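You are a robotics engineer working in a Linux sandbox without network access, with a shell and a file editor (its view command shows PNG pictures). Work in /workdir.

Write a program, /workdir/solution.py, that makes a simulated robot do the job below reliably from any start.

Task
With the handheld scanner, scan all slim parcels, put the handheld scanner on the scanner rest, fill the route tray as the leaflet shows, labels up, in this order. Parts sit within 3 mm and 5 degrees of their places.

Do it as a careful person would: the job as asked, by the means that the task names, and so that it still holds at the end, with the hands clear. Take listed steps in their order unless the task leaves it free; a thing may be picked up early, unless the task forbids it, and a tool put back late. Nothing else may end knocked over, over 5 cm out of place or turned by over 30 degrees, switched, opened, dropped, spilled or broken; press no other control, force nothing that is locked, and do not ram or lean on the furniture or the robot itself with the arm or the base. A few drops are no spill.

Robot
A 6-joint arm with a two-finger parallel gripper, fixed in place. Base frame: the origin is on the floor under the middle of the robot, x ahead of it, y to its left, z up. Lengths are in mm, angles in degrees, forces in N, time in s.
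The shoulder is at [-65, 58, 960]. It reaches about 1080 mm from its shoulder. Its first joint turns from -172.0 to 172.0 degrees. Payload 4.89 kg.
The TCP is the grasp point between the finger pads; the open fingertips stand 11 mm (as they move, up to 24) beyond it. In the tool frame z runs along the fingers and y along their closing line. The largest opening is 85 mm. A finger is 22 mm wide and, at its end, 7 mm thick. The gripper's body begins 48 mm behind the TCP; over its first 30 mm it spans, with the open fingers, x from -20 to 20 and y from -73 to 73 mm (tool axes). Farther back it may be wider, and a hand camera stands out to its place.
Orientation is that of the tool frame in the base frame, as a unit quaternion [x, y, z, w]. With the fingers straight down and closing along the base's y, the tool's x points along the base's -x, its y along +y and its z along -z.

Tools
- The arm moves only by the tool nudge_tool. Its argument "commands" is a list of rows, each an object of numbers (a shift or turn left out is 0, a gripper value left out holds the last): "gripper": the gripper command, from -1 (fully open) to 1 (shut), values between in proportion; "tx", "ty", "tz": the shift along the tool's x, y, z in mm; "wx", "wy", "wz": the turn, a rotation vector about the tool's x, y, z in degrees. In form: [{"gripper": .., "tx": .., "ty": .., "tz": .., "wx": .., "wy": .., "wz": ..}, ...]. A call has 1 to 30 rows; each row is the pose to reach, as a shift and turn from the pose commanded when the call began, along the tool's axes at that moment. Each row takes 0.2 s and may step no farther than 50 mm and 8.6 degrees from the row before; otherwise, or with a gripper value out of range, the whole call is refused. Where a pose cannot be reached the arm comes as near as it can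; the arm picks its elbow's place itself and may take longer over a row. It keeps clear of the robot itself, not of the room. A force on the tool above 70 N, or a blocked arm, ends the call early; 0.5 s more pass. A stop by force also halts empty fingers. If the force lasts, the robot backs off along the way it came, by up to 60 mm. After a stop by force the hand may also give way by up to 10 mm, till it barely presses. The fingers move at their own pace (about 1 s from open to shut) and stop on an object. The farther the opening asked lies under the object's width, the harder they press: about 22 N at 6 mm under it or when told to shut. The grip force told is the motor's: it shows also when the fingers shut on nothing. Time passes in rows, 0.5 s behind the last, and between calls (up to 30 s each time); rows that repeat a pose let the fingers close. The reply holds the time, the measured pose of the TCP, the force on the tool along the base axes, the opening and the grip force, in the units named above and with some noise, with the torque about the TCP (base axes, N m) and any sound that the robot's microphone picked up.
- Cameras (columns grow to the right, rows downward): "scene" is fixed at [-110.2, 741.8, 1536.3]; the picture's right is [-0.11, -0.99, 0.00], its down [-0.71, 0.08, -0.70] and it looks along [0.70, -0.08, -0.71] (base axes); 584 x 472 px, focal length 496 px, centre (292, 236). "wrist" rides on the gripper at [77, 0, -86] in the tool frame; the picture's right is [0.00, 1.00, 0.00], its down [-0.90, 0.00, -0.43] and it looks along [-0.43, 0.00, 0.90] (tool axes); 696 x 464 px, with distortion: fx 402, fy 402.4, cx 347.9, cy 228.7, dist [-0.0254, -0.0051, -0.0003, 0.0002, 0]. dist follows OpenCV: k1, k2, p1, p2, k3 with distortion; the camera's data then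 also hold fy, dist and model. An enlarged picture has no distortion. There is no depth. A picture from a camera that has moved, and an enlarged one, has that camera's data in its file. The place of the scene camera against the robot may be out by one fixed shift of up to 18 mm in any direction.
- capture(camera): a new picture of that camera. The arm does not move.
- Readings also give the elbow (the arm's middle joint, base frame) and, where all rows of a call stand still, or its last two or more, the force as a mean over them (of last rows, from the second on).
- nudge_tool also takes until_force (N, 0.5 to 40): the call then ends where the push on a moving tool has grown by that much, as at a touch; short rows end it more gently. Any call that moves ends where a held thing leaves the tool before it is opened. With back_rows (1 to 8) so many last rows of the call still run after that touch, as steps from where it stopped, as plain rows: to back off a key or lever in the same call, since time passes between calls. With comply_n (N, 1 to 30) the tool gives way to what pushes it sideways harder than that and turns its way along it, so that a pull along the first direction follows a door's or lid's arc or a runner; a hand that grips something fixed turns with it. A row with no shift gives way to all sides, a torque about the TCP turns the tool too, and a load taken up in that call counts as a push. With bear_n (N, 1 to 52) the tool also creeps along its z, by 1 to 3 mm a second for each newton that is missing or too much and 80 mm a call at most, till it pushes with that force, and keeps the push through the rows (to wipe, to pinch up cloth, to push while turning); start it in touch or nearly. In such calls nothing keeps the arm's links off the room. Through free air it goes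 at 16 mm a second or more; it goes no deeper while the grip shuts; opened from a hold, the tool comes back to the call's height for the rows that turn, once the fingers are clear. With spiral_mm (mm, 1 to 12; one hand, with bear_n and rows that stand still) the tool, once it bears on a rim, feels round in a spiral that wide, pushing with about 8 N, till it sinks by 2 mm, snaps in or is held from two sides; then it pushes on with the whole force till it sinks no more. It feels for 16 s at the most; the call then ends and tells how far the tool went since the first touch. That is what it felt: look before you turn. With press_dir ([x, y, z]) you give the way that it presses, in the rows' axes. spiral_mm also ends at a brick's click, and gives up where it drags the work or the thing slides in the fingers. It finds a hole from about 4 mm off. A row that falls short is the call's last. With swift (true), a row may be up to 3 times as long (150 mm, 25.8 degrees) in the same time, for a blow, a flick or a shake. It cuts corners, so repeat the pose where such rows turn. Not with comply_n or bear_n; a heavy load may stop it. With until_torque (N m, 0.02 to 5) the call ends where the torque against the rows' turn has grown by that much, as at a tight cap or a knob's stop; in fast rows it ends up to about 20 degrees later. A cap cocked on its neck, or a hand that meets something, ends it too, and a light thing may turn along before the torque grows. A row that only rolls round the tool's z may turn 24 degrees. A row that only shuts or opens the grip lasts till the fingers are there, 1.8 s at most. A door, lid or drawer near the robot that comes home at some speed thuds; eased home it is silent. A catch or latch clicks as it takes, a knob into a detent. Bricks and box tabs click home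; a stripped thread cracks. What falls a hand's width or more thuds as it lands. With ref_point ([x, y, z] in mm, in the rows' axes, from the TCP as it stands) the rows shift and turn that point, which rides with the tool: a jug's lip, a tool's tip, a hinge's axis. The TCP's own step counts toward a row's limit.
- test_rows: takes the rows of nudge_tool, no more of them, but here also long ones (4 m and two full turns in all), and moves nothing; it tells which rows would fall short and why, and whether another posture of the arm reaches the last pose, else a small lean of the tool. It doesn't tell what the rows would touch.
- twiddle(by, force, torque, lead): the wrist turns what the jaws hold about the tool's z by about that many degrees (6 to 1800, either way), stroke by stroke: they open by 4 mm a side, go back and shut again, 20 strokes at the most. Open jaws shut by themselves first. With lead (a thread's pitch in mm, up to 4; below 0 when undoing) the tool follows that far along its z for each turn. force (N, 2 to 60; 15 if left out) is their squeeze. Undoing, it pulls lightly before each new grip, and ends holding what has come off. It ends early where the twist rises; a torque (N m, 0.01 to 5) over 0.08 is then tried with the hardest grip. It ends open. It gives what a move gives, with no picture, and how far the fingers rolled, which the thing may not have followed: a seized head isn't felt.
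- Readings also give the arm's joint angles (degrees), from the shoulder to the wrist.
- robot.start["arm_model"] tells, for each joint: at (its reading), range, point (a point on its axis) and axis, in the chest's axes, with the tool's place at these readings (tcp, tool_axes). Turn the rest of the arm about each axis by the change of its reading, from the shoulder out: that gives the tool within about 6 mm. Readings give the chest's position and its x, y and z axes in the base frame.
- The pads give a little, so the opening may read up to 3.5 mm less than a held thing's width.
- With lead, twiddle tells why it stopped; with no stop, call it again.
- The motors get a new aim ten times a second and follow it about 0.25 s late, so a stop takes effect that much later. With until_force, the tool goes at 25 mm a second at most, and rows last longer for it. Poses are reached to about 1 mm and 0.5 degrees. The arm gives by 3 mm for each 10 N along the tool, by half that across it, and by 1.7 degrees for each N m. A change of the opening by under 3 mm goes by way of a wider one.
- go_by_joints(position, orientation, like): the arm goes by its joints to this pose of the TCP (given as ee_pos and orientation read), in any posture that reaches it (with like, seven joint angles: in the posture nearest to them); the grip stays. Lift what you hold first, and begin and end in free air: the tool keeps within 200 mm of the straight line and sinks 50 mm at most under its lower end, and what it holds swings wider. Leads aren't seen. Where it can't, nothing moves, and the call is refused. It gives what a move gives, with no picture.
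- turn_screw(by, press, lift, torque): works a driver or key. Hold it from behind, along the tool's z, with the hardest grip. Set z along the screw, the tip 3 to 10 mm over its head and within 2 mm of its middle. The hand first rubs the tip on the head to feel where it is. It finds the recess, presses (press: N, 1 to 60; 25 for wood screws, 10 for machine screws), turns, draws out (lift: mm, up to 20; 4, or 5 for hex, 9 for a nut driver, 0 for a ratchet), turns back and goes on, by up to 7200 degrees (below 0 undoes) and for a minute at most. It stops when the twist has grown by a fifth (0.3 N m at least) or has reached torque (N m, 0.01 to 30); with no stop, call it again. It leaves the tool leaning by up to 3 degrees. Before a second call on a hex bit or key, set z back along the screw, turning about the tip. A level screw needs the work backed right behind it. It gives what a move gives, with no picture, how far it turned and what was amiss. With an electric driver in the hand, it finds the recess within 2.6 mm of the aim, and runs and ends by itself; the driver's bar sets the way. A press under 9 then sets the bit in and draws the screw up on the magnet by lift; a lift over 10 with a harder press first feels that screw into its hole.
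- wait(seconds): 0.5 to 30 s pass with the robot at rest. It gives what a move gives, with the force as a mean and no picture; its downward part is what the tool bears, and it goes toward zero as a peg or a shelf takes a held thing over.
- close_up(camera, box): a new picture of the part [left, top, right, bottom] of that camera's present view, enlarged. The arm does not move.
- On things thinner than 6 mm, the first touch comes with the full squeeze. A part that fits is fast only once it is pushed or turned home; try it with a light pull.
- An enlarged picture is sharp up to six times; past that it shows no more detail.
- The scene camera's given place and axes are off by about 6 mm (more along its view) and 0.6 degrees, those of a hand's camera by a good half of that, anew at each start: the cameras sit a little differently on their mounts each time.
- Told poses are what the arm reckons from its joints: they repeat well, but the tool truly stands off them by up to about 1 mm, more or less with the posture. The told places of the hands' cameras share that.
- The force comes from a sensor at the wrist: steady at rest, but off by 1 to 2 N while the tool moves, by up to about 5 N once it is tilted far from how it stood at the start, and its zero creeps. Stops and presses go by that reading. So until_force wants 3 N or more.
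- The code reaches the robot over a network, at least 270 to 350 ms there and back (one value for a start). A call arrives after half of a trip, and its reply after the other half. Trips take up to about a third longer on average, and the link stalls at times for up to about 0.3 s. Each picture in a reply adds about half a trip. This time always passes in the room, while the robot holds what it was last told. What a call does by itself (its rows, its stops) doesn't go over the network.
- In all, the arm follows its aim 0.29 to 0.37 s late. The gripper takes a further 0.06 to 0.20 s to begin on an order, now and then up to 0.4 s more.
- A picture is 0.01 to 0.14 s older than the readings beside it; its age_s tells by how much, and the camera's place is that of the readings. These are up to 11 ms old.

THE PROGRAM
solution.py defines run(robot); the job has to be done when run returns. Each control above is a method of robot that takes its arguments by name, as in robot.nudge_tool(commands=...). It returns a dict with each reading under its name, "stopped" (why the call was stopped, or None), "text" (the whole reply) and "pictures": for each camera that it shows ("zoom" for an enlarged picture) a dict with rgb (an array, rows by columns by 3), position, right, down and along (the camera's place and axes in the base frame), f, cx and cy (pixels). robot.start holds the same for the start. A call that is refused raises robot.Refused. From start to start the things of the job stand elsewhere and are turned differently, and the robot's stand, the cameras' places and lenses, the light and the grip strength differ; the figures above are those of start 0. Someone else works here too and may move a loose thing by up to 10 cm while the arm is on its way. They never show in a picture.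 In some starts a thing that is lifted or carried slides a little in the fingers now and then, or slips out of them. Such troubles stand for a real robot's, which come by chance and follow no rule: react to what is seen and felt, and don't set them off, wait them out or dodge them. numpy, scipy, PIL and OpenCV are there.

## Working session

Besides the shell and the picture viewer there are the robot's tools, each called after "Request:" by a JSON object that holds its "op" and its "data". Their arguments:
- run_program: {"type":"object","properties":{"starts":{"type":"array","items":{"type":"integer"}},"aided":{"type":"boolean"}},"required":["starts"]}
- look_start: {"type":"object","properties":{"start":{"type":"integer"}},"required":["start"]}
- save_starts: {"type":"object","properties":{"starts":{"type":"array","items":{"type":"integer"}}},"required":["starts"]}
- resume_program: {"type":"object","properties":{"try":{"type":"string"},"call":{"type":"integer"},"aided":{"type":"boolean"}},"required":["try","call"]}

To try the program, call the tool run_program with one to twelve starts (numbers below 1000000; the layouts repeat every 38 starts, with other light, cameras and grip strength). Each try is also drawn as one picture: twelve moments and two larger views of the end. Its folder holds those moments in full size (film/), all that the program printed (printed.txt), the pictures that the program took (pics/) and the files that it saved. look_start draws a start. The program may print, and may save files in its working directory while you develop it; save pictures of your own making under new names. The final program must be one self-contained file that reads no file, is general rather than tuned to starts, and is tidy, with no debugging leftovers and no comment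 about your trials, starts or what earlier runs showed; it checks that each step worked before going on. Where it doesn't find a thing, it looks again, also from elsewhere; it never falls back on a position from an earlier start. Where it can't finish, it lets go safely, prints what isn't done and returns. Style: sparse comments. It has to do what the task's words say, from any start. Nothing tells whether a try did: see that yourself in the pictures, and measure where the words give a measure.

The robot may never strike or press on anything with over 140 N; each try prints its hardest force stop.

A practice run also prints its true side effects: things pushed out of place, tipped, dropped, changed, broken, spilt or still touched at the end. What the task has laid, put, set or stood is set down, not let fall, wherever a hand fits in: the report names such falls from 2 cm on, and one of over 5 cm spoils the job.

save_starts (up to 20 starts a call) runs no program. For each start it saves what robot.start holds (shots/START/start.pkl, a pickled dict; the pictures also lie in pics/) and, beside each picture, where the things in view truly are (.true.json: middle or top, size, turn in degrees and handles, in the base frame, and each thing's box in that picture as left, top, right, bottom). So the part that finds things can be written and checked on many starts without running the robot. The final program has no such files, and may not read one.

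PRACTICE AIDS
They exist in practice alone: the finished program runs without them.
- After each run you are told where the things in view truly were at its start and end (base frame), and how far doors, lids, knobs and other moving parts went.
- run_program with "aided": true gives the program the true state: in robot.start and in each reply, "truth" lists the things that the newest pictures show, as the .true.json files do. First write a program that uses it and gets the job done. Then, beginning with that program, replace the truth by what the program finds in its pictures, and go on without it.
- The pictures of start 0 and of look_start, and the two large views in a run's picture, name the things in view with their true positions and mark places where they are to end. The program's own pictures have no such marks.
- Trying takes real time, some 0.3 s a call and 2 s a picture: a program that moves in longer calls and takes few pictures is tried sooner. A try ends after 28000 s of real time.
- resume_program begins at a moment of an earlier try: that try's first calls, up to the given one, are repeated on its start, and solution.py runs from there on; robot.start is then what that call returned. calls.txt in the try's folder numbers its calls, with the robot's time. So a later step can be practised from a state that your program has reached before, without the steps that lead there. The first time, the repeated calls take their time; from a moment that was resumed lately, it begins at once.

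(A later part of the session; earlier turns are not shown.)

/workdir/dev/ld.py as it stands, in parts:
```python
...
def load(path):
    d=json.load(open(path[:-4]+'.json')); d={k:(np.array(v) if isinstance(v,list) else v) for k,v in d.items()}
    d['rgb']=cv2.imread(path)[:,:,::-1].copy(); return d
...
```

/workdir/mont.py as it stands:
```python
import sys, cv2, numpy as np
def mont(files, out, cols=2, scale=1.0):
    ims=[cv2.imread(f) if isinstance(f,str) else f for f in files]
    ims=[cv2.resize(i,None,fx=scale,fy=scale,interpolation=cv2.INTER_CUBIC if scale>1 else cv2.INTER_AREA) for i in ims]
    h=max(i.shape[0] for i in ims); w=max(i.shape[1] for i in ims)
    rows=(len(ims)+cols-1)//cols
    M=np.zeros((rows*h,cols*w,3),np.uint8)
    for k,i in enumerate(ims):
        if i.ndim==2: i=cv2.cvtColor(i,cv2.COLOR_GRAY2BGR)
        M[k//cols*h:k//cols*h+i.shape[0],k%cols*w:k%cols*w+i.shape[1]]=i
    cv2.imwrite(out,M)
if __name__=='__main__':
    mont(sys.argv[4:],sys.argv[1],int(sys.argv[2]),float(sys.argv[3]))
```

```bash
cd /workdir; cat src/10_base.py src/20_vision.py; cat dev/ld.py
```

```text
"""Scan the slim parcels, put the scanner back and fill the route tray as the leaflet shows."""
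from collections import namedtuple
from itertools import product

import cv2
import numpy as np
from scipy.ndimage import gaussian_filter1d
from scipy.optimize import least_squares
from scipy.spatial.transform import Rotation

# A thing's frame lies in the middle of its top face (tray: of its floor); x to the right, y to the back.
DESK = 750.0
TRAY_FLOOR, TRAY_DEPTH = DESK + 6, 30.0
BOARD_TOP = DESK + 9
SCANNER_THICK = 19.0
REST = (90.0, -17.0, 70.0)
DIVIDER, CARD = (137.0, 4.0, 30.0), (70.0, 3.0, 75.0)
DIVIDER_RACK = [(-60.0, y) for y in (-80.0, -40.0, 0.0, 40.0)]
CARD_RACK = (-60.0, 80.0)
SLOTS = [(-72.0, 38.0), (-72.0, -38.0), (72.0, 38.0), (72.0, -38.0)]
POCKET = (0.0, 121.0)

Parcel = namedtuple("Parcel", "size cell body tape")
PARCELS = {  # in the leaflet's order
    "K-37": Parcel((122, 53, 62), (-72, -76), (60, 105, 70), (100, 70, 38)),
    "K-22": Parcel((120, 52, 52), (-72, 0), (165, 168, 168), (150, 118, 58)),
    "K-14": Parcel((124, 54, 58), (-72, 76), (140, 105, 62), (88, 60, 40)),
    "M-41": Parcel((120, 53, 60), (72, -76), (40, 42, 48), (190, 108, 26)),
    "M-18": Parcel((124, 52, 56), (72, 0), (128, 45, 42), (150, 122, 65)),
    "M-05": Parcel((121, 54, 54), (72, 76), (158, 132, 26), (82, 60, 42)),
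}
PAPER, INK, BLUE, GREEN = (178, 183, 195), (45, 45, 50), (35, 62, 155), (125, 135, 105)
WOOD, SCREEN, YELLOW, BLACK = (135, 105, 62), (65, 145, 230), (195, 160, 65), (25, 27, 32)
ORANGE, WHITE = (205, 95, 30), (190, 190, 195)


class Trouble(Exception):
    """A step did not go as it should."""


def frame(x=0.0, y=0.0, z=0.0, yaw=0.0):
    return twist([x, y, z, 0, 0, yaw])


def twist(v):
    """Shift (mm) and rotation vector (degrees) as a 4x4 pose."""
    pose = np.eye(4)
    pose[:3, :3] = Rotation.from_rotvec(v[3:], degrees=True).as_matrix()
    pose[:3, 3] = v[:3]
    return pose


def untwist(pose):
    return np.r_[pose[:3, 3], Rotation.from_matrix(pose[:3, :3]).as_rotvec(degrees=True)]


def pitch(angle):
    return twist([0, 0, 0, 0, angle, 0])


def roll(angle):
    return twist([0, 0, 0, angle, 0, 0])


def between(a, b):
    """Pose b in the frame of pose a."""
    return np.linalg.solve(a, b)


def apply(pose, points):
    return np.asarray(points, float) @ pose[:3, :3].T + pose[:3, 3]


def raised(pose, height):
    return frame(z=height) @ pose


def yaw_of(pose):
    return np.degrees(np.arctan2(pose[1, 0], pose[0, 0]))


def gap(a, b):
    """Distance and angle between two poses."""
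    v = untwist(between(a, b))
    return np.linalg.norm(v[:3]), np.linalg.norm(v[3:])


def corners(xs, ys, zs):
    return np.array(list(product(xs, ys, zs)), float)


def fingertip(opening):
    """How far the fingertips stand beyond the TCP."""
    return np.sqrt(57.15 ** 2 - (opening / 2 - 5.5) ** 2) - 32.6


# ---------------------------------------------------------------- seeing

Edges = namedtuple("Edges", "points normals tangents contrast")
Fit = namedtuple("Fit", "pose share count")
FLAT, UPRIGHT, FREE = [0, 1, 5], [0, 1, 2, 5], [0, 1, 2, 3, 4, 5]


class View:
    """A picture and its camera. `mount` corrects the camera's told pose."""

    def __init__(self, picture, mount=np.eye(4)):
        self.rgb = np.asarray(picture["rgb"], np.float32)
        axes = np.column_stack([picture["right"], picture["down"], picture["along"]])
        self.told = np.eye(4)
        self.told[:3, :3] = Rotation.from_matrix(axes).as_matrix()
        self.told[:3, 3] = picture["position"]
        self.pose = self.told @ mount
        self.focal = np.array([picture["f"], picture.get("fy", picture["f"])], float)
        self.centre = np.array([picture["cx"], picture["cy"]], float) - 0.5
        self.distortion = np.asarray(picture.get("dist", np.zeros(5)), float)
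        self.clear = np.zeros(self.rgb.shape[:2], np.uint8)
        self.clear[2:-2, 2:-2] = 1

    def project(self, points, pose=None):
        pose = self.pose if pose is None else pose
        local = (points - pose[:3, 3]) @ pose[:3, :3]
        depth = np.maximum(local[..., 2], 1.0)
        x, y = local[..., 0] / depth, local[..., 1] / depth
        k1, k2, p1, p2, k3 = self.distortion
        r2 = np.minimum(x * x + y * y, 2.0)
        k = 1 + r2 * (k1 + r2 * (k2 + r2 * k3))
        bent = np.stack([x * k + 2 * p1 * x * y + p2 * (r2 + 2 * x * x),
                         y * k + 2 * p2 * x * y + p1 * (r2 + 2 * y * y)], -1)
        return np.clip(bent * self.focal + self.centre, -9999, 9999)

    def hide(self, points):
        """Marks what lies behind the convex hull of the points as not seen."""
        cv2.fillConvexPoly(self.clear, cv2.convexHull(self.project(points).round().astype(np.int32)), 0)

    def hide_hand(self, tool, opening):
        tip, half = fingertip(opening), opening / 2
        for side in (-1, 1):
            self.hide(apply(tool, corners((-13, 13), (side * (half - 1), side * (half + 10)), (tip - 40, tip + 2))))
            self.hide(apply(tool, corners((-16, 16), (side * (half + 5), side * (half + 15)), (tip - 45, tip - 8))))
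            self.hide(apply(tool, corners((-21, 21), (side * (half - 1), side * (half + 32)), (-55, tip - 37))))

    def sample(self, points, blur=0.0):
        """Colours at a 2-d array of points, and whether each is seen."""
        uv = self.project(points).astype(np.float32)
        rgb = cv2.GaussianBlur(self.rgb, (0, 0), blur) if blur > 0.4 else self.rgb
        return (cv2.remap(rgb, uv, None, cv2.INTER_CUBIC, borderMode=cv2.BORDER_REPLICATE),
                cv2.remap(self.clear, uv, None, cv2.INTER_NEAREST) > 0)

    def flat(self, pose, half_x, half_y, step):
        """The picture laid on the xy plane of a pose: columns along x, rows along y."""
        x, y = np.meshgrid(np.arange(-half_x, half_x + step / 2, step), np.arange(-half_y, half_y + step / 2, step))
        pixels = step * self.focal[0] / np.linalg.norm(pose[:3, 3] - self.pose[:3, 3])
        return self.sample(apply(pose, np.stack([x, y, 0 * x], -1)), 0.4 * pixels)


def tone(rgb):
    return np.log(np.maximum(rgb, 0) + 25.0).astype(np.float32)


def paint(patches, step):
    """Draws (x, y, width, height, colour) patches; the first one sets the size."""
    half = [int(side / 2 / step) for side in patches[0][2:4]]
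    fine = [(np.arange((2 * n + 1) * 4) - (4 * n + 1.5)) * step / 4 for n in half]
    x, y = np.meshgrid(*fine)
    canvas = np.zeros(x.shape + (3,), np.float32) + np.float32(patches[0][4])
    for cx, cy, width, height, colour in patches[1:]:
        canvas[(abs(x - cx) <= width / 2) & (abs(y - cy) <= height / 2)] = colour
    return tone(cv2.resize(canvas, None, fx=0.25, fy=0.25, interpolation=cv2.INTER_AREA))


def search(view, around, radius, patches, step, turns):
    """The best match of a flat pattern near a pose: (score, pose)."""
    pattern = paint(patches, step)
    reach = round(radius / step)
    half_y, half_x = ((n // 2 + reach) * step for n in pattern.shape[:2])
    best = (-1.0, around)
    for turn in turns:
        pose = around @ frame(yaw=turn)
        rgb, seen = view.flat(pose, half_x, half_y, step)
        if seen.sum() < pattern[..., 0].size / 3:
            continue
        image = tone(rgb)
        weight = cv2.GaussianBlur(seen.astype(np.float32), (0, 0), 4)[..., None] + 1e-3
        nearby = cv2.GaussianBlur(image * seen[..., None], (0, 0), 4) + 1e-3 * image[seen].mean(0)
        image[~seen] = (nearby / weight)[~seen]
        scores = np.nan_to_num(cv2.matchTemplate(image, pattern, cv2.TM_CCOEFF_NORMED))
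        share = cv2.blur(seen.astype(np.float32), pattern.shape[1::-1])
        rows, columns = pattern.shape[0] // 2, pattern.shape[1] // 2
        scores[share[rows:-rows, columns:-columns] < 0.55] = -1
        _, score, _, (column, row) = cv2.minMaxLoc(scores)
        if score > best[0]:
            best = (score, pose @ frame((column - reach) * step, (row - reach) * step))
    return best


def line(start, end, normal, inner, outer, spacing=3.0):
    """Sample points on an edge whose colour goes from inner to outer along the normal."""
    start, end = np.asarray(start, float), np.asarray(end, float)
    length = np.linalg.norm(end - start)
    count = max(3, int(length / spacing))
    contrast = np.subtract(inner, outer)
    return Edges(np.linspace(start, end, count), np.tile(np.asarray(normal, float), (count, 1)),
                 np.tile((end - start) / length, (count, 1)), np.tile(contrast / np.linalg.norm(contrast), (count, 1)))


def join(parts):
    return Edges(*(np.concatenate(field) for field in zip(*parts)))


def outline(x, y, width, height, inner, outer, top=0.0, bottom=None, eye=None, spacing=3.0):
    """A rectangle's edges or, with bottom and eye, a box's outline as seen from the eye."""
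    parts = []
    for nx, ny in ((1, 0), (-1, 0), (0, 1), (0, -1)):
        middle = np.array([x + nx * width / 2, y + ny * height / 2, top])
        if eye is not None and (eye - middle) @ (nx, ny, 0) > 0:
            middle[2] = bottom
        half = (height if nx else width) / 2
        along = np.array([ny, nx, 0]) * (half - min(2.5, half * 0.6))
        parts.append(line(middle - along, middle + along, (nx, ny, 0), inner, outer, spacing))
    return join(parts)


def find_edges(view, pose, edges, reach):
    """Looks for each edge point within reach (mm): (seen, found, pixels, normals in the picture)."""
    points, normals = apply(pose, edges.points), edges.normals @ pose[:3, :3].T
    pixels = view.project(points)
    along = view.project(points + edges.tangents @ pose[:3, :3].T) - pixels
    across = np.stack([along[:, 1], -along[:, 0]], 1)
    across /= np.linalg.norm(across, axis=1, keepdims=True) + 1e-9
    scale = np.abs(((view.project(points + normals) - pixels) * across).sum(1))
    step = 0.33 / np.maximum(scale, 0.05)
    count = int(np.clip(reach / np.median(step), 4, 150)) + 5
    offsets = np.arange(-count, count + 1) * step[:, None]
    rgb, seen = view.sample(points[:, None] + offsets[..., None] * normals[:, None])
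    profile = np.einsum("ijk,ik->ij", rgb, edges.contrast)
    slope = -gaussian_filter1d(profile, 2.5, axis=1, order=1) * seen
    slope, offsets = slope[:, 4:-4], offsets[:, 4:-4]
    peaks = (slope[:, 1:-1] >= slope[:, :-2]) & (slope[:, 1:-1] > slope[:, 2:])
    nearness = 1 - 0.5 * np.linspace(-1, 1, peaks.shape[1]) ** 2
    best = np.argmax(slope[:, 1:-1] * peaks * nearness, 1) + 1
    rows = np.arange(len(best))
    before, peak, after = (slope[rows, best + k] for k in (-1, 0, 1))
    shift = offsets[rows, best] + step * 0.5 * (before - after) / np.minimum(before - 2 * peak + after, -1e-6)
    seen = seen[:, count - 4:count + 5].all(1) & (scale > 0.15)
    found = seen & peaks[rows, best - 1] & (peak > 0.8)
    return seen, found, view.project(points + shift[:, None] * normals), across


def fit(view, pose, model, free=FLAT, reaches=(6.0, 3.0, 1.5)):
    """Moves a pose until the edges of model(eye) lie on the picture's."""
    for reach in reaches:
        edges = model(between(pose, view.pose)[:3, 3])
        seen, found, pixels, across = find_edges(view, pose, edges, reach)
        if found.sum() < 12:
            return Fit(pose, 0.0, 0)

        def moved(values, start=pose):
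            v = np.zeros(6)
            v[free] = values
            return start @ twist(v)

        def misses(values):
            shown = view.project(apply(moved(values), edges.points[found]))
            return np.r_[((shown - pixels[found]) * across[found]).sum(1), 0.03 * values]

        result = least_squares(misses, np.zeros(len(free)), loss="cauchy", f_scale=reach / 4, x_scale=1.0)
        pose = moved(result.x)
    per_mm = view.focal[0] / np.linalg.norm(pose[:3, 3] - view.pose[:3, 3])
    count = int((np.abs(result.fun[:found.sum()]) < max(0.8, 0.4 * per_mm)).sum())
    return Fit(pose, count / seen.sum(), count)


CELLS = [parcel.cell for parcel in PARCELS.values()]
TRAY_PATTERN = ([(0, 0, 330, 280, GREEN), (0, 0, 296, 236, BLUE), (0, 121, 78, 12, BLUE)]
                + [(x, y, 70, 30, (130, 135, 145)) for x, y in CELLS])
STAND_PATTERN = [(0, 0, 310, 250, GREEN), (0, 0, 270, 210, WOOD)]
SCANNER_PATTERN = [(0, 0, 76, 156, BLACK), (0, 1.5, 60, 103, SCREEN), (0, 35, 54, 8, (160, 190, 235)),
                   (0, -60, 24, 11, YELLOW)]
PRINT = [(0, 11, 38, 9, (110, 112, 120)), (-14, -2.5, 17, 9, (95, 97, 105)), (21, -16, 18, 8, (115, 117, 125))]


def parcel_pattern(parcel):
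    length, width, _ = parcel.size
    return [(0, 0, length - 2, width - 1, parcel.body), (0, 0, length, 26, parcel.tape),
            (0, 0, 66, 49, PAPER), (0, 0, 56, 40, (150, 154, 165))]


def floor_labels(cells):
    return [outline(x, y, 70.3, 30.4, PAPER, BLUE) for x, y in cells]


def tray_model(free_cells=CELLS):
    return lambda eye: join(floor_labels(free_cells)
                            + [outline(0, 0, 292, 232, BLUE, GREEN, TRAY_DEPTH - 0.5, -6, eye, 5)])


def stand_model(eye):
    return outline(0, 0, 270, 210, (1, 0, 0), (0, 0.8, 0.2), 0, -9, eye)


def scanner_model(eye):
    return join([outline(0, 1.5, 60, 103, SCREEN, BLACK), outline(0, -60, 24, 11, YELLOW, BLACK, 1)])


def parcel_model(parcel):
    length = parcel.size[0] / 2
    parts = []
    for side in (-1, 1):
        parts += [line((side * 33, -11, 0), (side * 33, 11, 0), (side, 0, 0), PAPER, parcel.tape, 1.5),
                  line((-30, side * 24.5, 0), (30, side * 24.5, 0), (0, side, 0), PAPER, parcel.body)]
        for end in (-1, 1):
            parts += [line((end * 36, side * 13, 0), (end * (length - 3), side * 13, 0), (0, side, 0),
                           parcel.tape, parcel.body, 2),
                      line((end * 33, side * 15, 0), (end * 33, side * 22, 0), (end, 0, 0), PAPER, parcel.body, 1.5)]
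    edges = join(parts)
    return lambda eye: edges


import json, glob, pickle, sys, time
sys.path.insert(0,'/workdir')
from mont import mont
for _f in sorted(glob.glob('/workdir/src/*.py')): exec(open(_f).read())
np.set_printoptions(precision=2,suppress=True,linewidth=200)
def load(path):
    d=json.load(open(path[:-4]+'.json')); d={k:(np.array(v) if isinstance(v,list) else v) for k,v in d.items()}
    d['rgb']=cv2.imread(path)[:,:,::-1].copy(); return d
def xyz(T): return np.r_[T[:3,3],yaw_of(T)]
def tool_of(v):
    C=np.eye(4); C[:3,:3]=np.array([[0,1,0],[-.9024,0,-.4309],[-.4309,0,.9024]]).T; C[:3,3]=76.7,0,-86.4
    return v.told@np.linalg.inv(C)
def bgr(im,gain=1): return np.clip(im*gain,0,255).astype(np.uint8)[:,:,::-1].copy()
def overlay(v,items,s=1):
    im=bgr(v.rgb); im[v.clear==0]//=2
    im=cv2.resize(im,None,fx=s,fy=s,interpolation=cv2.INTER_CUBIC)
    for T,model in items:
        for u in (v.project(apply(T,model(between(T,v.pose)[:3,3]).points))+.5)*s-.5:
            cv2.circle(im,(int(round(u[0])),int(round(u[1]))),1 if s>1 else 0,(0,0,255),-1)
    return im
def truths(s): return json.load(open(f'/workdir/shots/{s}/pics/000_scene.true.json'))['things']
```

```bash
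cd /workdir; cat dev/lib0.py; cat dev/e1.py; cat dev/cal5.py
```

```text
import time, pickle
import numpy as np, cv2
from scipy.spatial.transform import Rotation as Rot

def rz(a): return Rot.from_euler('z', a, degrees=True).as_matrix()
def ry(a): return Rot.from_euler('y', a, degrees=True).as_matrix()
def rx(a): return Rot.from_euler('x', a, degrees=True).as_matrix()
DOWN=np.diag([-1.,1,-1])
def down(yaw, pitch=0): return rz(yaw)@DOWN@ry(pitch)
CAMP=np.array([77.,0,-86]); 

class Arm:
    def __init__(s, robot):
        s.r=robot; s.last=robot.start
        s.p=np.array(robot.start['ee_pos'],float); s.R=Rot.from_quat(robot.start['orientation']).as_matrix()
        s.log=[]
    def meas(s):
        return np.array(s.last['ee_pos'],float), Rot.from_quat(s.last['orientation']).as_matrix()
    def go(s,p=None,R=None,step=40,astep=7,grip=None,hold=0,verbose=False,**kw):
        p=s.p if p is None else np.array(p,float); R=s.R if R is None else R
        while True:
            d=s.R.T@(p-s.p); w=Rot.from_matrix(s.R.T@R).as_rotvec(degrees=True)
            n=max(1,int(np.ceil(max(np.linalg.norm(d)/step,np.linalg.norm(w)/astep))))
            m=min(n,30-hold)
            rows=[]
            for k in list(range(1,m+1))+[m]*hold:
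                a=k/n
                row=dict(zip(('tx','ty','tz','wx','wy','wz'),map(float,np.r_[d*a,w*a])))
                if grip is not None: row['gripper']=float(grip)
                rows.append(row)
            s.last=s.r.nudge_tool(commands=rows,**kw)
            s.p=s.p+s.R@d*(m/n); s.R=s.R@Rot.from_rotvec(w*m/n,degrees=True).as_matrix()
            if verbose: print(s.last['text'])
            if heard(s.last): print('   ',s.last['clock'],heard(s.last))
            if s.last['stopped']:
                print('STOP',s.last['stopped']); s.p,s.R=s.meas(); return s.last
            if m==n: return s.last
    def err(s):
        p,R=s.meas(); return np.round(p-s.p,1), np.round(Rot.from_matrix(R@s.R.T).as_rotvec(degrees=True),2)
def g_of(w): return float(np.clip(1-2*w/85.,-1,1))
def truth(d,name): return [t for t in d['truth'] if t['name']==name]
def ik(p,R):
    a=R[:,2]; W=np.asarray(p,float)-242*a-[60,0,960]
    rho=np.hypot(W[0],W[1]); j1=np.arctan2(W[1],W[0])-np.arcsin(min(1,134/rho))
    e=np.array([np.cos(j1),np.sin(j1),0]); n=np.array([-e[1],e[0],0])
    u=np.cross(a,n); u/=np.linalg.norm(u)
    Q=W-100*u; r,h=Q@e,Q[2]; D=np.hypot(r,h)
    j4=np.arccos(np.clip((D*D-425**2-392**2)/(2*425*392),-1,1))
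    j2=np.arctan2(r,h)-np.arctan2(392*np.sin(j4),425+392*np.cos(j4))
    j5=j2+j4-np.arctan2(-u[2],u@e)
    j6=np.arccos(a@n)
    j7=np.arctan2(R[:,1]@u,-R[:,0]@u)
    return np.degrees([j1,j2,j4,j5,j6,j7]),D
ALONG=np.array([-0.431,0,0.902])
def look_pose(target,yaw,dist,pitch=0):
    R=down(yaw,pitch)
    return np.array(target,float)-R@ALONG*dist-R@CAMP,R
def heard(r): return [l for l in r['text'].split('\n') if 'heard' in l]
def run(robot):
    a=Arm(robot)
    c=np.array([921,-45,820.]); yaw=-52
    parcels=np.array([[421,460,812],[450,688,806],[486,517,816],[321,575,808],[550,574,810],[385,631,814.]])
    S=rz(yaw); rel=np.array([0,13,10.5]); Rrel=down(-90,35)
    g=c+S@rel; R=S@Rrel
    def shot():
        im=robot.capture(camera='wrist')['pictures']['wrist']['rgb'][385:455,240:450,0].astype(np.float32)
        return (im-im.mean())/im.std()
    def pose(L,d,beta,h,off=0):
        Q=rz(h-90)@rx(-beta); w=L-Q@[0,d,0]; Q=Q@rz(off)
        return w-Q@[0,80,0]+Q@rel, Q@Rrel
    def trial(name,pre,seq):
        a.go(g,step=5); a.go(grip=1,hold=1); a.go(g+[0,0,70]); ref=shot()
        a.go(*pre,step=48)
        for label,ps in seq:
            a.go(*ps,step=48); s=(shot()*ref).mean()
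            if s<0.8: print(name,'read at',label,round(s,2)); break
        else: print(name,'no read')
        a.go(a.p+[0,0,40]); a.go(g+[0,0,90],R,step=48); a.go(g+[0,0,5]); a.go(g,step=3); a.go(grip=-1,hold=1)
    trial('incidence',pose(parcels[0]+[0,0,80],110,0,70),[(b,pose(parcels[0],110,b,70)) for b in (15,20,25,30,35,40,45,50,55)])
    trial('range',pose(parcels[3]+[0,0,380],300,0,100),[(d,pose(parcels[3],d,55,100)) for d in (500,450,400,350,300,250,200,150)])
    trial('cone',pose(parcels[0]+[0,0,80],110,0,110,50),[(o,pose(parcels[0],110,55,131,o)) for o in (45,35,30,25,20,15,10,5)])
    trial('near',pose(parcels[2]+[0,0,100],50,0,90),[(d,pose(parcels[2],d,50,90)) for d in (25,35,45,55,70,90)])
    trial('card',(g+S@[-150,-100,70],R),[(d,pose(c+S@[-150,97,-40],d,25,38)) for d in (200,150,120)])
exec(open('dev/v0.py').read())
D='runs/010_start5/pics/'
files=[D+f'{k:03d}_wrist.png' for k in (2,5,9,12,16,19,23,25,28,31,34,37)]+[D+f'{k:03d}_zoom.png' for k in (6,10,13,17,20,29)]
V=[View(load(f)) for f in files]
def model(g):
    R=[rect(sx*g[0],y*g[1],0,67,32) for sx in (-1,1) for y in (-1,0,1)]
    P=np.vstack([r[0] for r in R]); N=np.vstack([r[1] for r in R])
    return P+N*[(g[2]-67)/2,(g[3]-32)/2,0],N
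def solve(V,x,free):
  for it,reach in enumerate((4,2,1.5)):
    obs=[]
    for v in V:
        v.T=v.told@twist(x[:6]); obs.append(edges(v,frame(*x[6:10]),*model(x[10:14]),[1,0,0],reach))
    def res(y):
        xx=x.copy(); xx[free]=y
        W=apply(frame(*xx[6:10]),model(xx[10:14])[0]); F=twist(xx[:6])
        return np.concatenate([((v.project(W[ok],v.told@F)-uv[ok])*n[ok]).sum(1)*402/v.f[0] for v,(ok,uv,n) in zip(V,obs)])
    r=least_squares(res,x[free],loss='cauchy',f_scale=0.3 if it else 1); x[free]=r.x
  print(x,np.median(np.abs(r.fun)))
  return x
x=solve(V,np.load('tmp/x5.npy'),list(range(14))); np.save('tmp/x5.npy',x)
F=twist(x[:6]); T=frame(x[6],x[7],786,x[9])
ims=[]
for k,c in ((6,(-110,-38)),(6,(-30,-38)),(13,(30,38)),(13,(115,38)),(20,(-20,112)),(29,(10,95))):
    v=View(load(D+f'{k:03d}_zoom.png'),F)
    ims.append(grid(v.ortho(T@frame(*c),40,25,0.14),40,25,0.14,5,1.6))
mont(ims,'tmp/a.png',3)
```

View /workdir/start0/pics/000_scene.png

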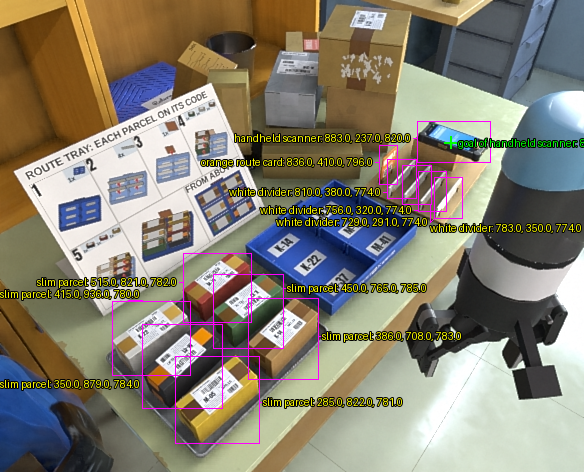

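```bash
cd /workdir; cat dev/t.py; cat mont.py; ls runs/010_start5/pics | tr '\n' ' '; D=runs/010_start5/pics; python3 mont.py tmp/a.png 3 0.75 $D/002_wrist.png $D/012_wrist.png $D/039_wrist.png $D/044_wrist.png $D/051_wrist.png $D/066_wrist.png $D/068_wrist.png $D/072_wrist.png $D/079_wrist.png; cat shots/5/pics/000_scene.true.json | head -c 4000
```

```text
exec(open('dev/ld.py').read())
for s in range(20):
    v=View(load(f'shots/{s}/pics/000_scene.png')); t=truths(s); t0=time.time()
    red=[x for x in t if x['name']=='slim parcel' and x['size'][2]==56][0]
    c=np.array(red['centre'][:2])-[515,821]+[626,578.5]
    sc,T=search(v,frame(550,400,765,0),700,TRAY_PATTERN,8,range(-180,180,6)); t1=time.time()
    out=f'{s} tray {sc:.2f} {xyz(T)[[0,1,3]]-[*c,-49]} {t1-t0:.1f}s'
    h=[x for x in t if x['name']=='handheld scanner'][0]
    sc,S=search(v,T@frame(400,0,64),250,SCANNER_PATTERN,4,range(-180,180,8))
    out+=f' scanner {sc:.2f} {xyz(S)[[0,1,3]]-[*h["centre"][:2],h["yaw"]]} {time.time()-t1:.1f}s '
    for code,p in PARCELS.items():
        h=[x for x in t if x['name']=='slim parcel' and x['size'][2]==p.size[2]][0]
        sc,S=search(v,T@frame(-330,0,754+p.size[2]-765),250,parcel_pattern(p),4,range(-90,90,8))
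        out+=f' {sc:.2f}/{np.linalg.norm(S[:2,3]-h["centre"][:2]):.0f}'
    print(out,f'{time.time()-t0:.1f}s')
import sys, cv2, numpy as np
def mont(files, out, cols=2, scale=1.0):
    ims=[cv2.imread(f) if isinstance(f,str) else f for f in files]
    ims=[cv2.resize(i,None,fx=scale,fy=scale,interpolation=cv2.INTER_CUBIC if scale>1 else cv2.INTER_AREA) for i in ims]
    h=max(i.shape[0] for i in ims); w=max(i.shape[1] for i in ims)
    rows=(len(ims)+cols-1)//cols
    M=np.zeros((rows*h,cols*w,3),np.uint8)
    for k,i in enumerate(ims):
        if i.ndim==2: i=cv2.cvtColor(i,cv2.COLOR_GRAY2BGR)
        M[k//cols*h:k//cols*h+i.shape[0],k%cols*w:k%cols*w+i.shape[1]]=i
    cv2.imwrite(out,M)
if __name__=='__main__':
    mont(sys.argv[4:],sys.argv[1],int(sys.argv[2]),float(sys.argv[3]))
000_scene.json 000_scene.png 000_wrist.json 000_wrist.png 002_wrist.json 002_wrist.png 005_wrist.json 005_wrist.png 006_zoom.json 006_zoom.png 009_wrist.json 009_wrist.png 010_zoom.json 010_zoom.png 012_wrist.json 012_wrist.png 013_zoom.json 013_zoom.png 016_wrist.json 016_wrist.png 017_zoom.json 017_zoom.png 019_wrist.json 019_wrist.png 020_zoom.json 020_zoom.png 023_wrist.json 023_wrist.png 025_wrist.json 025_wrist.png 028_wrist.json 028_wrist.png 029_zoom.json 029_zoom.png 031_wrist.json 031_wrist.png 034_wrist.json 034_wrist.png 037_wrist.json 037_wrist.png 039_wrist.json 039_wrist.png 042_wrist.json 042_wrist.png 044_wrist.json 044_wrist.png 045_zoom.json 045_zoom.png 048_wrist.json 048_wrist.png 049_zoom.json 049_zoom.png 051_wrist.json 051_wrist.png 052_zoom.json 052_zoom.png 055_wrist.json 055_wrist.png 056_zoom.json 056_zoom.png 058_wrist.json 058_wrist.png 059_zoom.json 059_zoom.png 062_wrist.json 062_wrist.png 063_zoom.json 063_zoom.png 066_wrist.json 066_wrist.png 068_wrist.json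 068_wrist.png 069_zoom.json 069_zoom.png 072_wrist.json 072_wrist.png 073_zoom.json 073_zoom.png 075_wrist.json 075_wrist.png 077_zoom.json 077_zoom.png 079_wrist.json 079_wrist.png 081_zoom.json 081_zoom.png {"time_s": 0.0, "things": [{"name": "handheld scanner", "centre": [920.0, -45.0, 820.0], "size": [80.0, 160.0, 21.0], "yaw": -52.0, "tilt": 0, "foot_top_z": [809.0, 831.0], "box": [355, 100, 414, 135]}, {"name": "scanner rest", "top": [920.0, -45.0, 810.0], "size": [76.0, 156.0], "yaw": -52.0}, {"name": "slim parcel", "centre": [421.0, 460.0, 783.0], "size": [124.0, 54.0, 58.0], "yaw": -46.0, "tilt": 0, "foot_top_z": [754.0, 812.0], "box": [256, 292, 304, 360]}, {"name": "slim parcel", "centre": [450.0, 688.0, 780.0], "size": [120.0, 52.0, 52.0], "yaw": -51.0, "tilt": 0, "foot_top_z": [754.0, 806.0], "box": [143, 316, 203, 384]}, {"name": "slim parcel", "centre": [486.0, 517.0, 785.0], "size": [122.0, 53.0, 62.0], "yaw": 129.0, "tilt": 0, "foot_top_z": [754.0, 816.0], "box": [220, 276, 272, 341]}, {"name": "slim parcel", "centre": [321.0, 575.0, 781.0], "size": [121.0, 54.0, 54.0], "yaw": -52.0, "tilt": 0, "foot_top_z": [754.0, 808.0], "box": [213, 353, 272, 427]}, {"name": "slim parcel", "centre": [550.0, 574.0, 782.0], "size": [124.0, 52.0, 56.0], "yaw": -47.0, "tilt": 0, "foot_top_z": [754.0, 810.0], "box": [188, 261, 240, 325]}, {"name": "slim parcel", "centre": [385.0, 631.0, 784.0], "size": [120.0, 53.0, 60.0], "yaw": 134.0, "tilt": 0, "foot_top_z": [754.0, 814.0], "box": [178, 333, 235, 405]}, {"name": "white divider", "centre": [778.0, 34.0, 774.0], "size": [137.0, 4.0, 30.0], "yaw": -52.0, "tilt": 0, "foot_top_z": [759.0, 789.0], "box": [369, 150, 391, 187]}, {"name": "white divider", "centre": [809.0, 59.0, 774.0], "size": [137.0, 4.0, 30.0], "yaw": -52.0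, "tilt": 0, "foot_top_z": [759.0, 789.0], "box": [356, 145, 378, 181]}, {"name": "white divider", "centre": [841.0, 83.0, 774.0], "size": [137.0, 4.0, 30.0], "yaw": -52.0, "tilt": 0, "foot_top_z": [759.0, 789.0], "box": [343, 140, 366, 176]}, {"name": "white divider", "centre": [872.0, 108.0, 774.0], "size": [137.0, 4.0, 30.0], "yaw": -52.0, "tilt": 0, "foot_top_z": [759.0, 789.0], "box": [331, 135, 354, 171]}, {"name": "orange route card", "centre": [903.0, 133.0, 796.0], "size": [70.0, 3.0, 75.0], "yaw": -52.0, "tilt": 0, "foot_top_z": [759.0, 834.0], "box": [324, 125, 338, 159]}, {"name": "blue route tray", "centre": [665.0, 335.0, 768.0], "size": [292.0, 242.0, 36.0], "yaw": -49.0, "tilt": 0, "foot_top_z": [750.0, 786.0], "box": [227, 173, 361, 296]}, {"name": "front scan key", "centre": [874.0, -82.0, 829.0], "handles": [[874.0, -82.0, 830.0]], "moves": "slides", "axis": [0.0, 0.0, -1.0], "now": -0.0, "shut_open": [0.0, 1.0]}, {"name": "left scan key", "centre": [907.0, -8.0, 820.0], "handles": [[906.0, -8.0, 820.0]], "moves": "slides", "axis": [0.62, -0.78, 0.0], "now": -0.0, "shut_open": [0.0, 1.0]}]}
```

View /workdir/tmp/a.png

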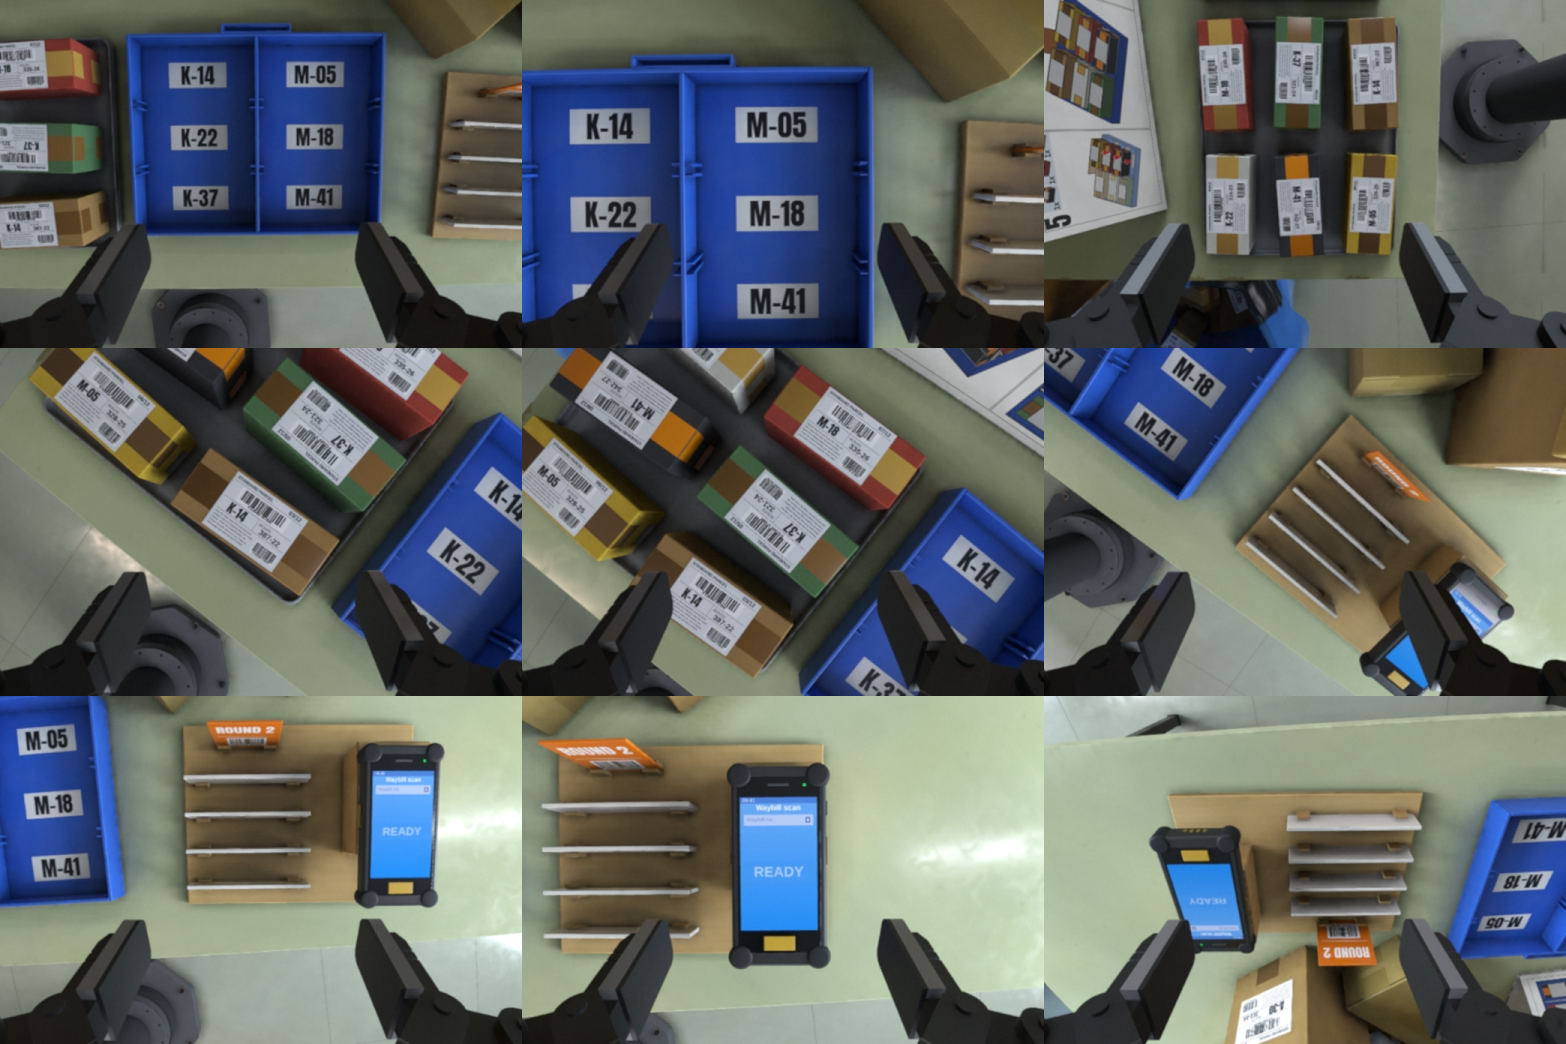

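```bash
cd /workdir; ls runs runs/011_start5 runs/002*/pics | head -70; python3 - <<'E'
import pickle, numpy as np
np.set_printoptions(precision=2,suppress=True,linewidth=200)
for s in range(20):
    d=pickle.load(open(f'shots/{s}/start.pkl','rb'))
    print(s,d['ee_pos'],d['chest position'],d['chest axes'][0],d['joint angles'],d['width'], d['pictures']['wrist']['rgb'].shape, d['pictures']['wrist']['f'], d['pictures']['scene']['position'])
print(d.keys()); print(d['arm_model'])
print({k:v for k,v in d['pictures']['wrist'].items() if k!='rgb'})
E
```

```text
runs:
002_start0
003_start0
004_start0
005_start0
006_start0
007_start0
008_start5
009_start5
010_start5
011_start5

runs/002_start0/pics:
000_scene.json
000_scene.png
000_wrist.json
000_wrist.png
001_zoom.json
001_zoom.png
002_zoom.json
002_zoom.png
003_zoom.json
003_zoom.png
004_zoom.json
004_zoom.png
005_zoom.json
005_zoom.png
006_zoom.json
006_zoom.png
007_zoom.json
007_zoom.png
008_zoom.json
008_zoom.png

runs/011_start5:
calls.txt
film
film.png
pics
printed.txt
solution.py
0 [156.6, 526.3, 1054.3] [-0.1, 0.1, 960.0] [1.0, 0.0, 0.0] [65.0, 4.9, 0.0, 97.9, 102.8, 89.8, 65.1] 85.2 (464, 696, 3) 402.0 [-110.2  741.8 1536.3]
1 [559.5, 58.0, 1015.9] [-0.0, 0.0, 960.0] [1.0, 0.0004, 0.0] [-8.9, 1.9, 0.0, 107.0, 108.8, 90.0, -8.9] 85.2 (464, 696, 3) 402.0 [ -33.   686.7 1627.4]
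2 [325.7, 522.5, 1092.2] [0.0, -0.2, 960.0] [1.0, 0.0, 0.0] [49.8, 11.0, 0.0, 85.2, 96.2, 89.9, 49.7] 85.1 (464, 696, 3) 402.0 [ 565.2 -357.6 1987.2]
3 [520.9, 207.2, 1056.0] [0.1, 0.0, 960.0] [1.0, 0.0, 0.0] [8.8, 0.7, 0.0, 102.2, 102.9, 90.0, 8.8] 85.2 (464, 696, 3) 402.0 [ -94.8  732.4 1513. ]
4 [569.8, -117.4, 1061.1] [-0.1, 0.1, 959.9] [1.0, 0.0004, 0.0] [-27.8, 3.0, 0.0, 98.9, 102.0, 90.0, -27.8] 85.1 (464, 696, 3) 402.0 [ 873.6 -483.  1850.8]
5 [551.2, 99.5, 1039.0] [-0.0, 0.0, 960.1] [1.0, 0.0004, 0.0] [-4.1, 0.7, 0.0, 104.7, 105.4, 90.1, -4.1] 85.0 (464, 696, 3) 402.0 [  60.3  561.  1658.2]
6 [284.0, 476.3, 1060.9] [-0.0, 0.0, 960.0] [1.0, 0.0004, 0.0] [50.0, 3.4, 0.0, 98.5, 102.0, 90.0, 50.0] 85.1 (464, 696, 3) 402.0 [ 777.8 -256.8 1635.7]
7 [446.0, 298.7, 1045.1] [0.1, -0.0, 960.0] [1.0, 0.0004, 0.0] [21.7, -1.4, 0.0, 105.8, 104.4, 89.9, 21.6] 85.2 (464, 696, 3) 402.0 [ 765.9 -338.3 1481.9]
8 [581.5, 204.7, 1069.0] [0.0, 0.1, 959.9] [1.0, 0.0, 0.0] [7.6, 7.9, 0.0, 92.4, 100.3, 90.0, 7.6] 85.2 (464, 696, 3) 402.0 [-363.9  554.3 1872.9]
9 [625.5, 32.4, 1043.9] [-0.1, 0.1, 960.1] [1.0, 0.0004, 0.0] [-10.4, 9.4, 0.0, 94.4, 103.8, 90.0, -10.4] 85.1 (464, 696, 3) 402.0 [ -35.4  628.1 1680.4]
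10 [372.0, 314.1, 1034.8] [-0.0, 0.1, 960.0] [1.0, 0.0, 0.0] [27.6, -7.6, 0.0, 113.0, 105.5, 90.0, 27.6] 85.2 (464, 696, 3) 402.0 [ 793.9 -174.6 1563.3]
11 [560.3, -19.5, 1042.0] [0.1, -0.1, 960.0] [1.0, 0.0, 0.0] [-17.8, 0.5, 0.0, 104.5, 105.0, 90.0, -17.7] 85.2 (464, 696, 3) 402.0 [ 866.3 -337.8 1483.6]
12 [383.3, 465.5, 1071.6] [-0.1, -0.1, 960.1] [1.0, 0.0, 0.0] [41.5, 8.7, 0.0, 91.0, 99.8, 89.9, 41.6] 85.3 (464, 696, 3) 402.0 [ 770.6 -249.8 1496.1]
13 [552.3, -95.0, 1099.1] [-0.1, -0.1, 959.9] [1.0, 0.0004, 0.0] [-26.5, -0.9, 0.0, 97.3, 96.4, 90.0, -26.5] 85.1 (464, 696, 3) 402.0 [ 749.9 -198.9 1633.2]
14 [489.7, 204.4, 1062.8] [0.0, -0.0, 960.1] [1.0, 0.0, 0.0] [9.1, -3.7, 0.0, 105.4, 101.6, 90.0, 8.9] 85.2 (464, 696, 3) 402.0 [ 777.4 -470.5 1415.6]
15 [520.1, 108.8, 1051.2] [0.0, 0.1, 959.8] [1.0, 0.0004, 0.0] [-3.2, -3.8, 0.0, 107.1, 103.4, 90.0, -3.1] 85.2 (464, 696, 3) 402.0 [   6.4  689.9 1598.6]
16 [431.5, 293.8, 1045.5] [-0.0, -0.0, 960.1] [1.0, 0.0004, 0.0] [21.8, -3.5, 0.0, 107.7, 104.2, 89.9, 21.8] 85.1 (464, 696, 3) 402.0 [-292.2  537.7 1379.4]
17 [531.5, 137.4, 1001.8] [-0.2, -0.0, 960.1] [1.0, 0.0, 0.0] [0.4, 0.8, 0.0, 110.3, 111.3, 89.9, 0.2] 85.2 (464, 696, 3) 402.0 [ -34.2  838.5 1547.5]
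18 [286.9, 367.0, 1063.2] [0.0, 0.0, 960.1] [1.0, 0.0004, 0.0] [40.2, -10.2, 0.0, 111.0, 100.9, 90.0, 40.1] 85.2 (464, 696, 3) 402.0 [ -90.6  756.2 1544.1]
19 [391.8, 314.8, 1095.3] [-0.1, -0.1, 960.0] [1.0, 0.0, 0.0] [26.5, -7.0, 0.0, 103.5, 96.5, 90.0, 26.3] 85.2 (464, 696, 3) 402.0 [  84.   659.9 1667.4]
dict_keys(['stopped', 'text', 'clock', 'ee_pos', 'orientation', 'wrist_force', 'wrist_torque', 'width', 'finger_force', 'joint angles', 'elbow', 'chest position', 'chest axes', 'pictures', 'arm_model'])
{'at': [26.47, -7.02, 0.0, 103.52, 96.49, 90.05, 26.33], 'range': [[-170.0, 170.0], [-95.0, 112.0], [0.0, 0.0], [2.0, 164.0], [-66.0, 273.0], [-170.0, 170.0], [-175.0, 175.0]], 'point': [[60.0, 0.0, 0.0], [-1.5, 123.5, 0.0], [-1.5, 123.5, 0.0], [10.4, -16.9, 421.8], [359.0, 156.7, 377.4], [302.4, 270.4, 377.4], [392.0, 314.9, 277.4]], 'axis': [[0.0, 0.0, 1.0], [-0.4457, 0.8952, 0.0], [0.0, 0.0, 0.0], [-0.4457, 0.8952, 0.0], [0.4457, -0.8952, 0.0], [-0.8952, -0.4457, 0.0002], [0.0002, -0.0008, -1.0]], 'slides': [False, False, False, False, False, False, False], 'tcp': [392.0, 314.8, 135.3], 'tool_axes': [[-1.0, -0.0024, -0.0002], [-0.0024, 1.0, -0.0008], [0.0002, -0.0008, -1.0]]}
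{'position': array([ 314.8,  315.2, 1181.8]), 'right': array([-0.,  1., -0.]), 'down': array([0.9 , 0.  , 0.43]), 'along': array([ 0.43,  0.  , -0.9 ]), 'f': 402.0, 'cx': 347.9, 'cy': 228.7, 'fy': 402.4, 'dist': array([-0.03, -0.01, -0.  ,  0.  ,  0.  ]), 'model': 'radial', 'age_s': 0.033}
```

```bash
cd /workdir; D=runs/002_start0/pics; python3 mont.py tmp/a.png 3 0.9 $D/00[1-6]_zoom.png; D=runs/011_start5/pics; python3 mont.py tmp/b.png 3 0.8 $D/023_wrist.png $D/044_wrist.png $D/074_wrist.png $D/100_wrist.png $D/115_wrist.png $D/021_wrist.png; ls $D | grep png | tr '\n' ' '
```

```text
010_wrist.png 014_wrist.png 016_wrist.png 019_wrist.png 021_wrist.png 023_wrist.png 035_wrist.png 039_wrist.png 041_wrist.png 044_wrist.png 055_wrist.png 060_wrist.png 062_wrist.png 064_wrist.png 067_wrist.png 069_wrist.png 071_wrist.png 074_wrist.png 085_wrist.png 089_wrist.png 091_wrist.png 094_wrist.png 096_wrist.png 098_wrist.png 100_wrist.png 112_wrist.png 115_wrist.png 
```

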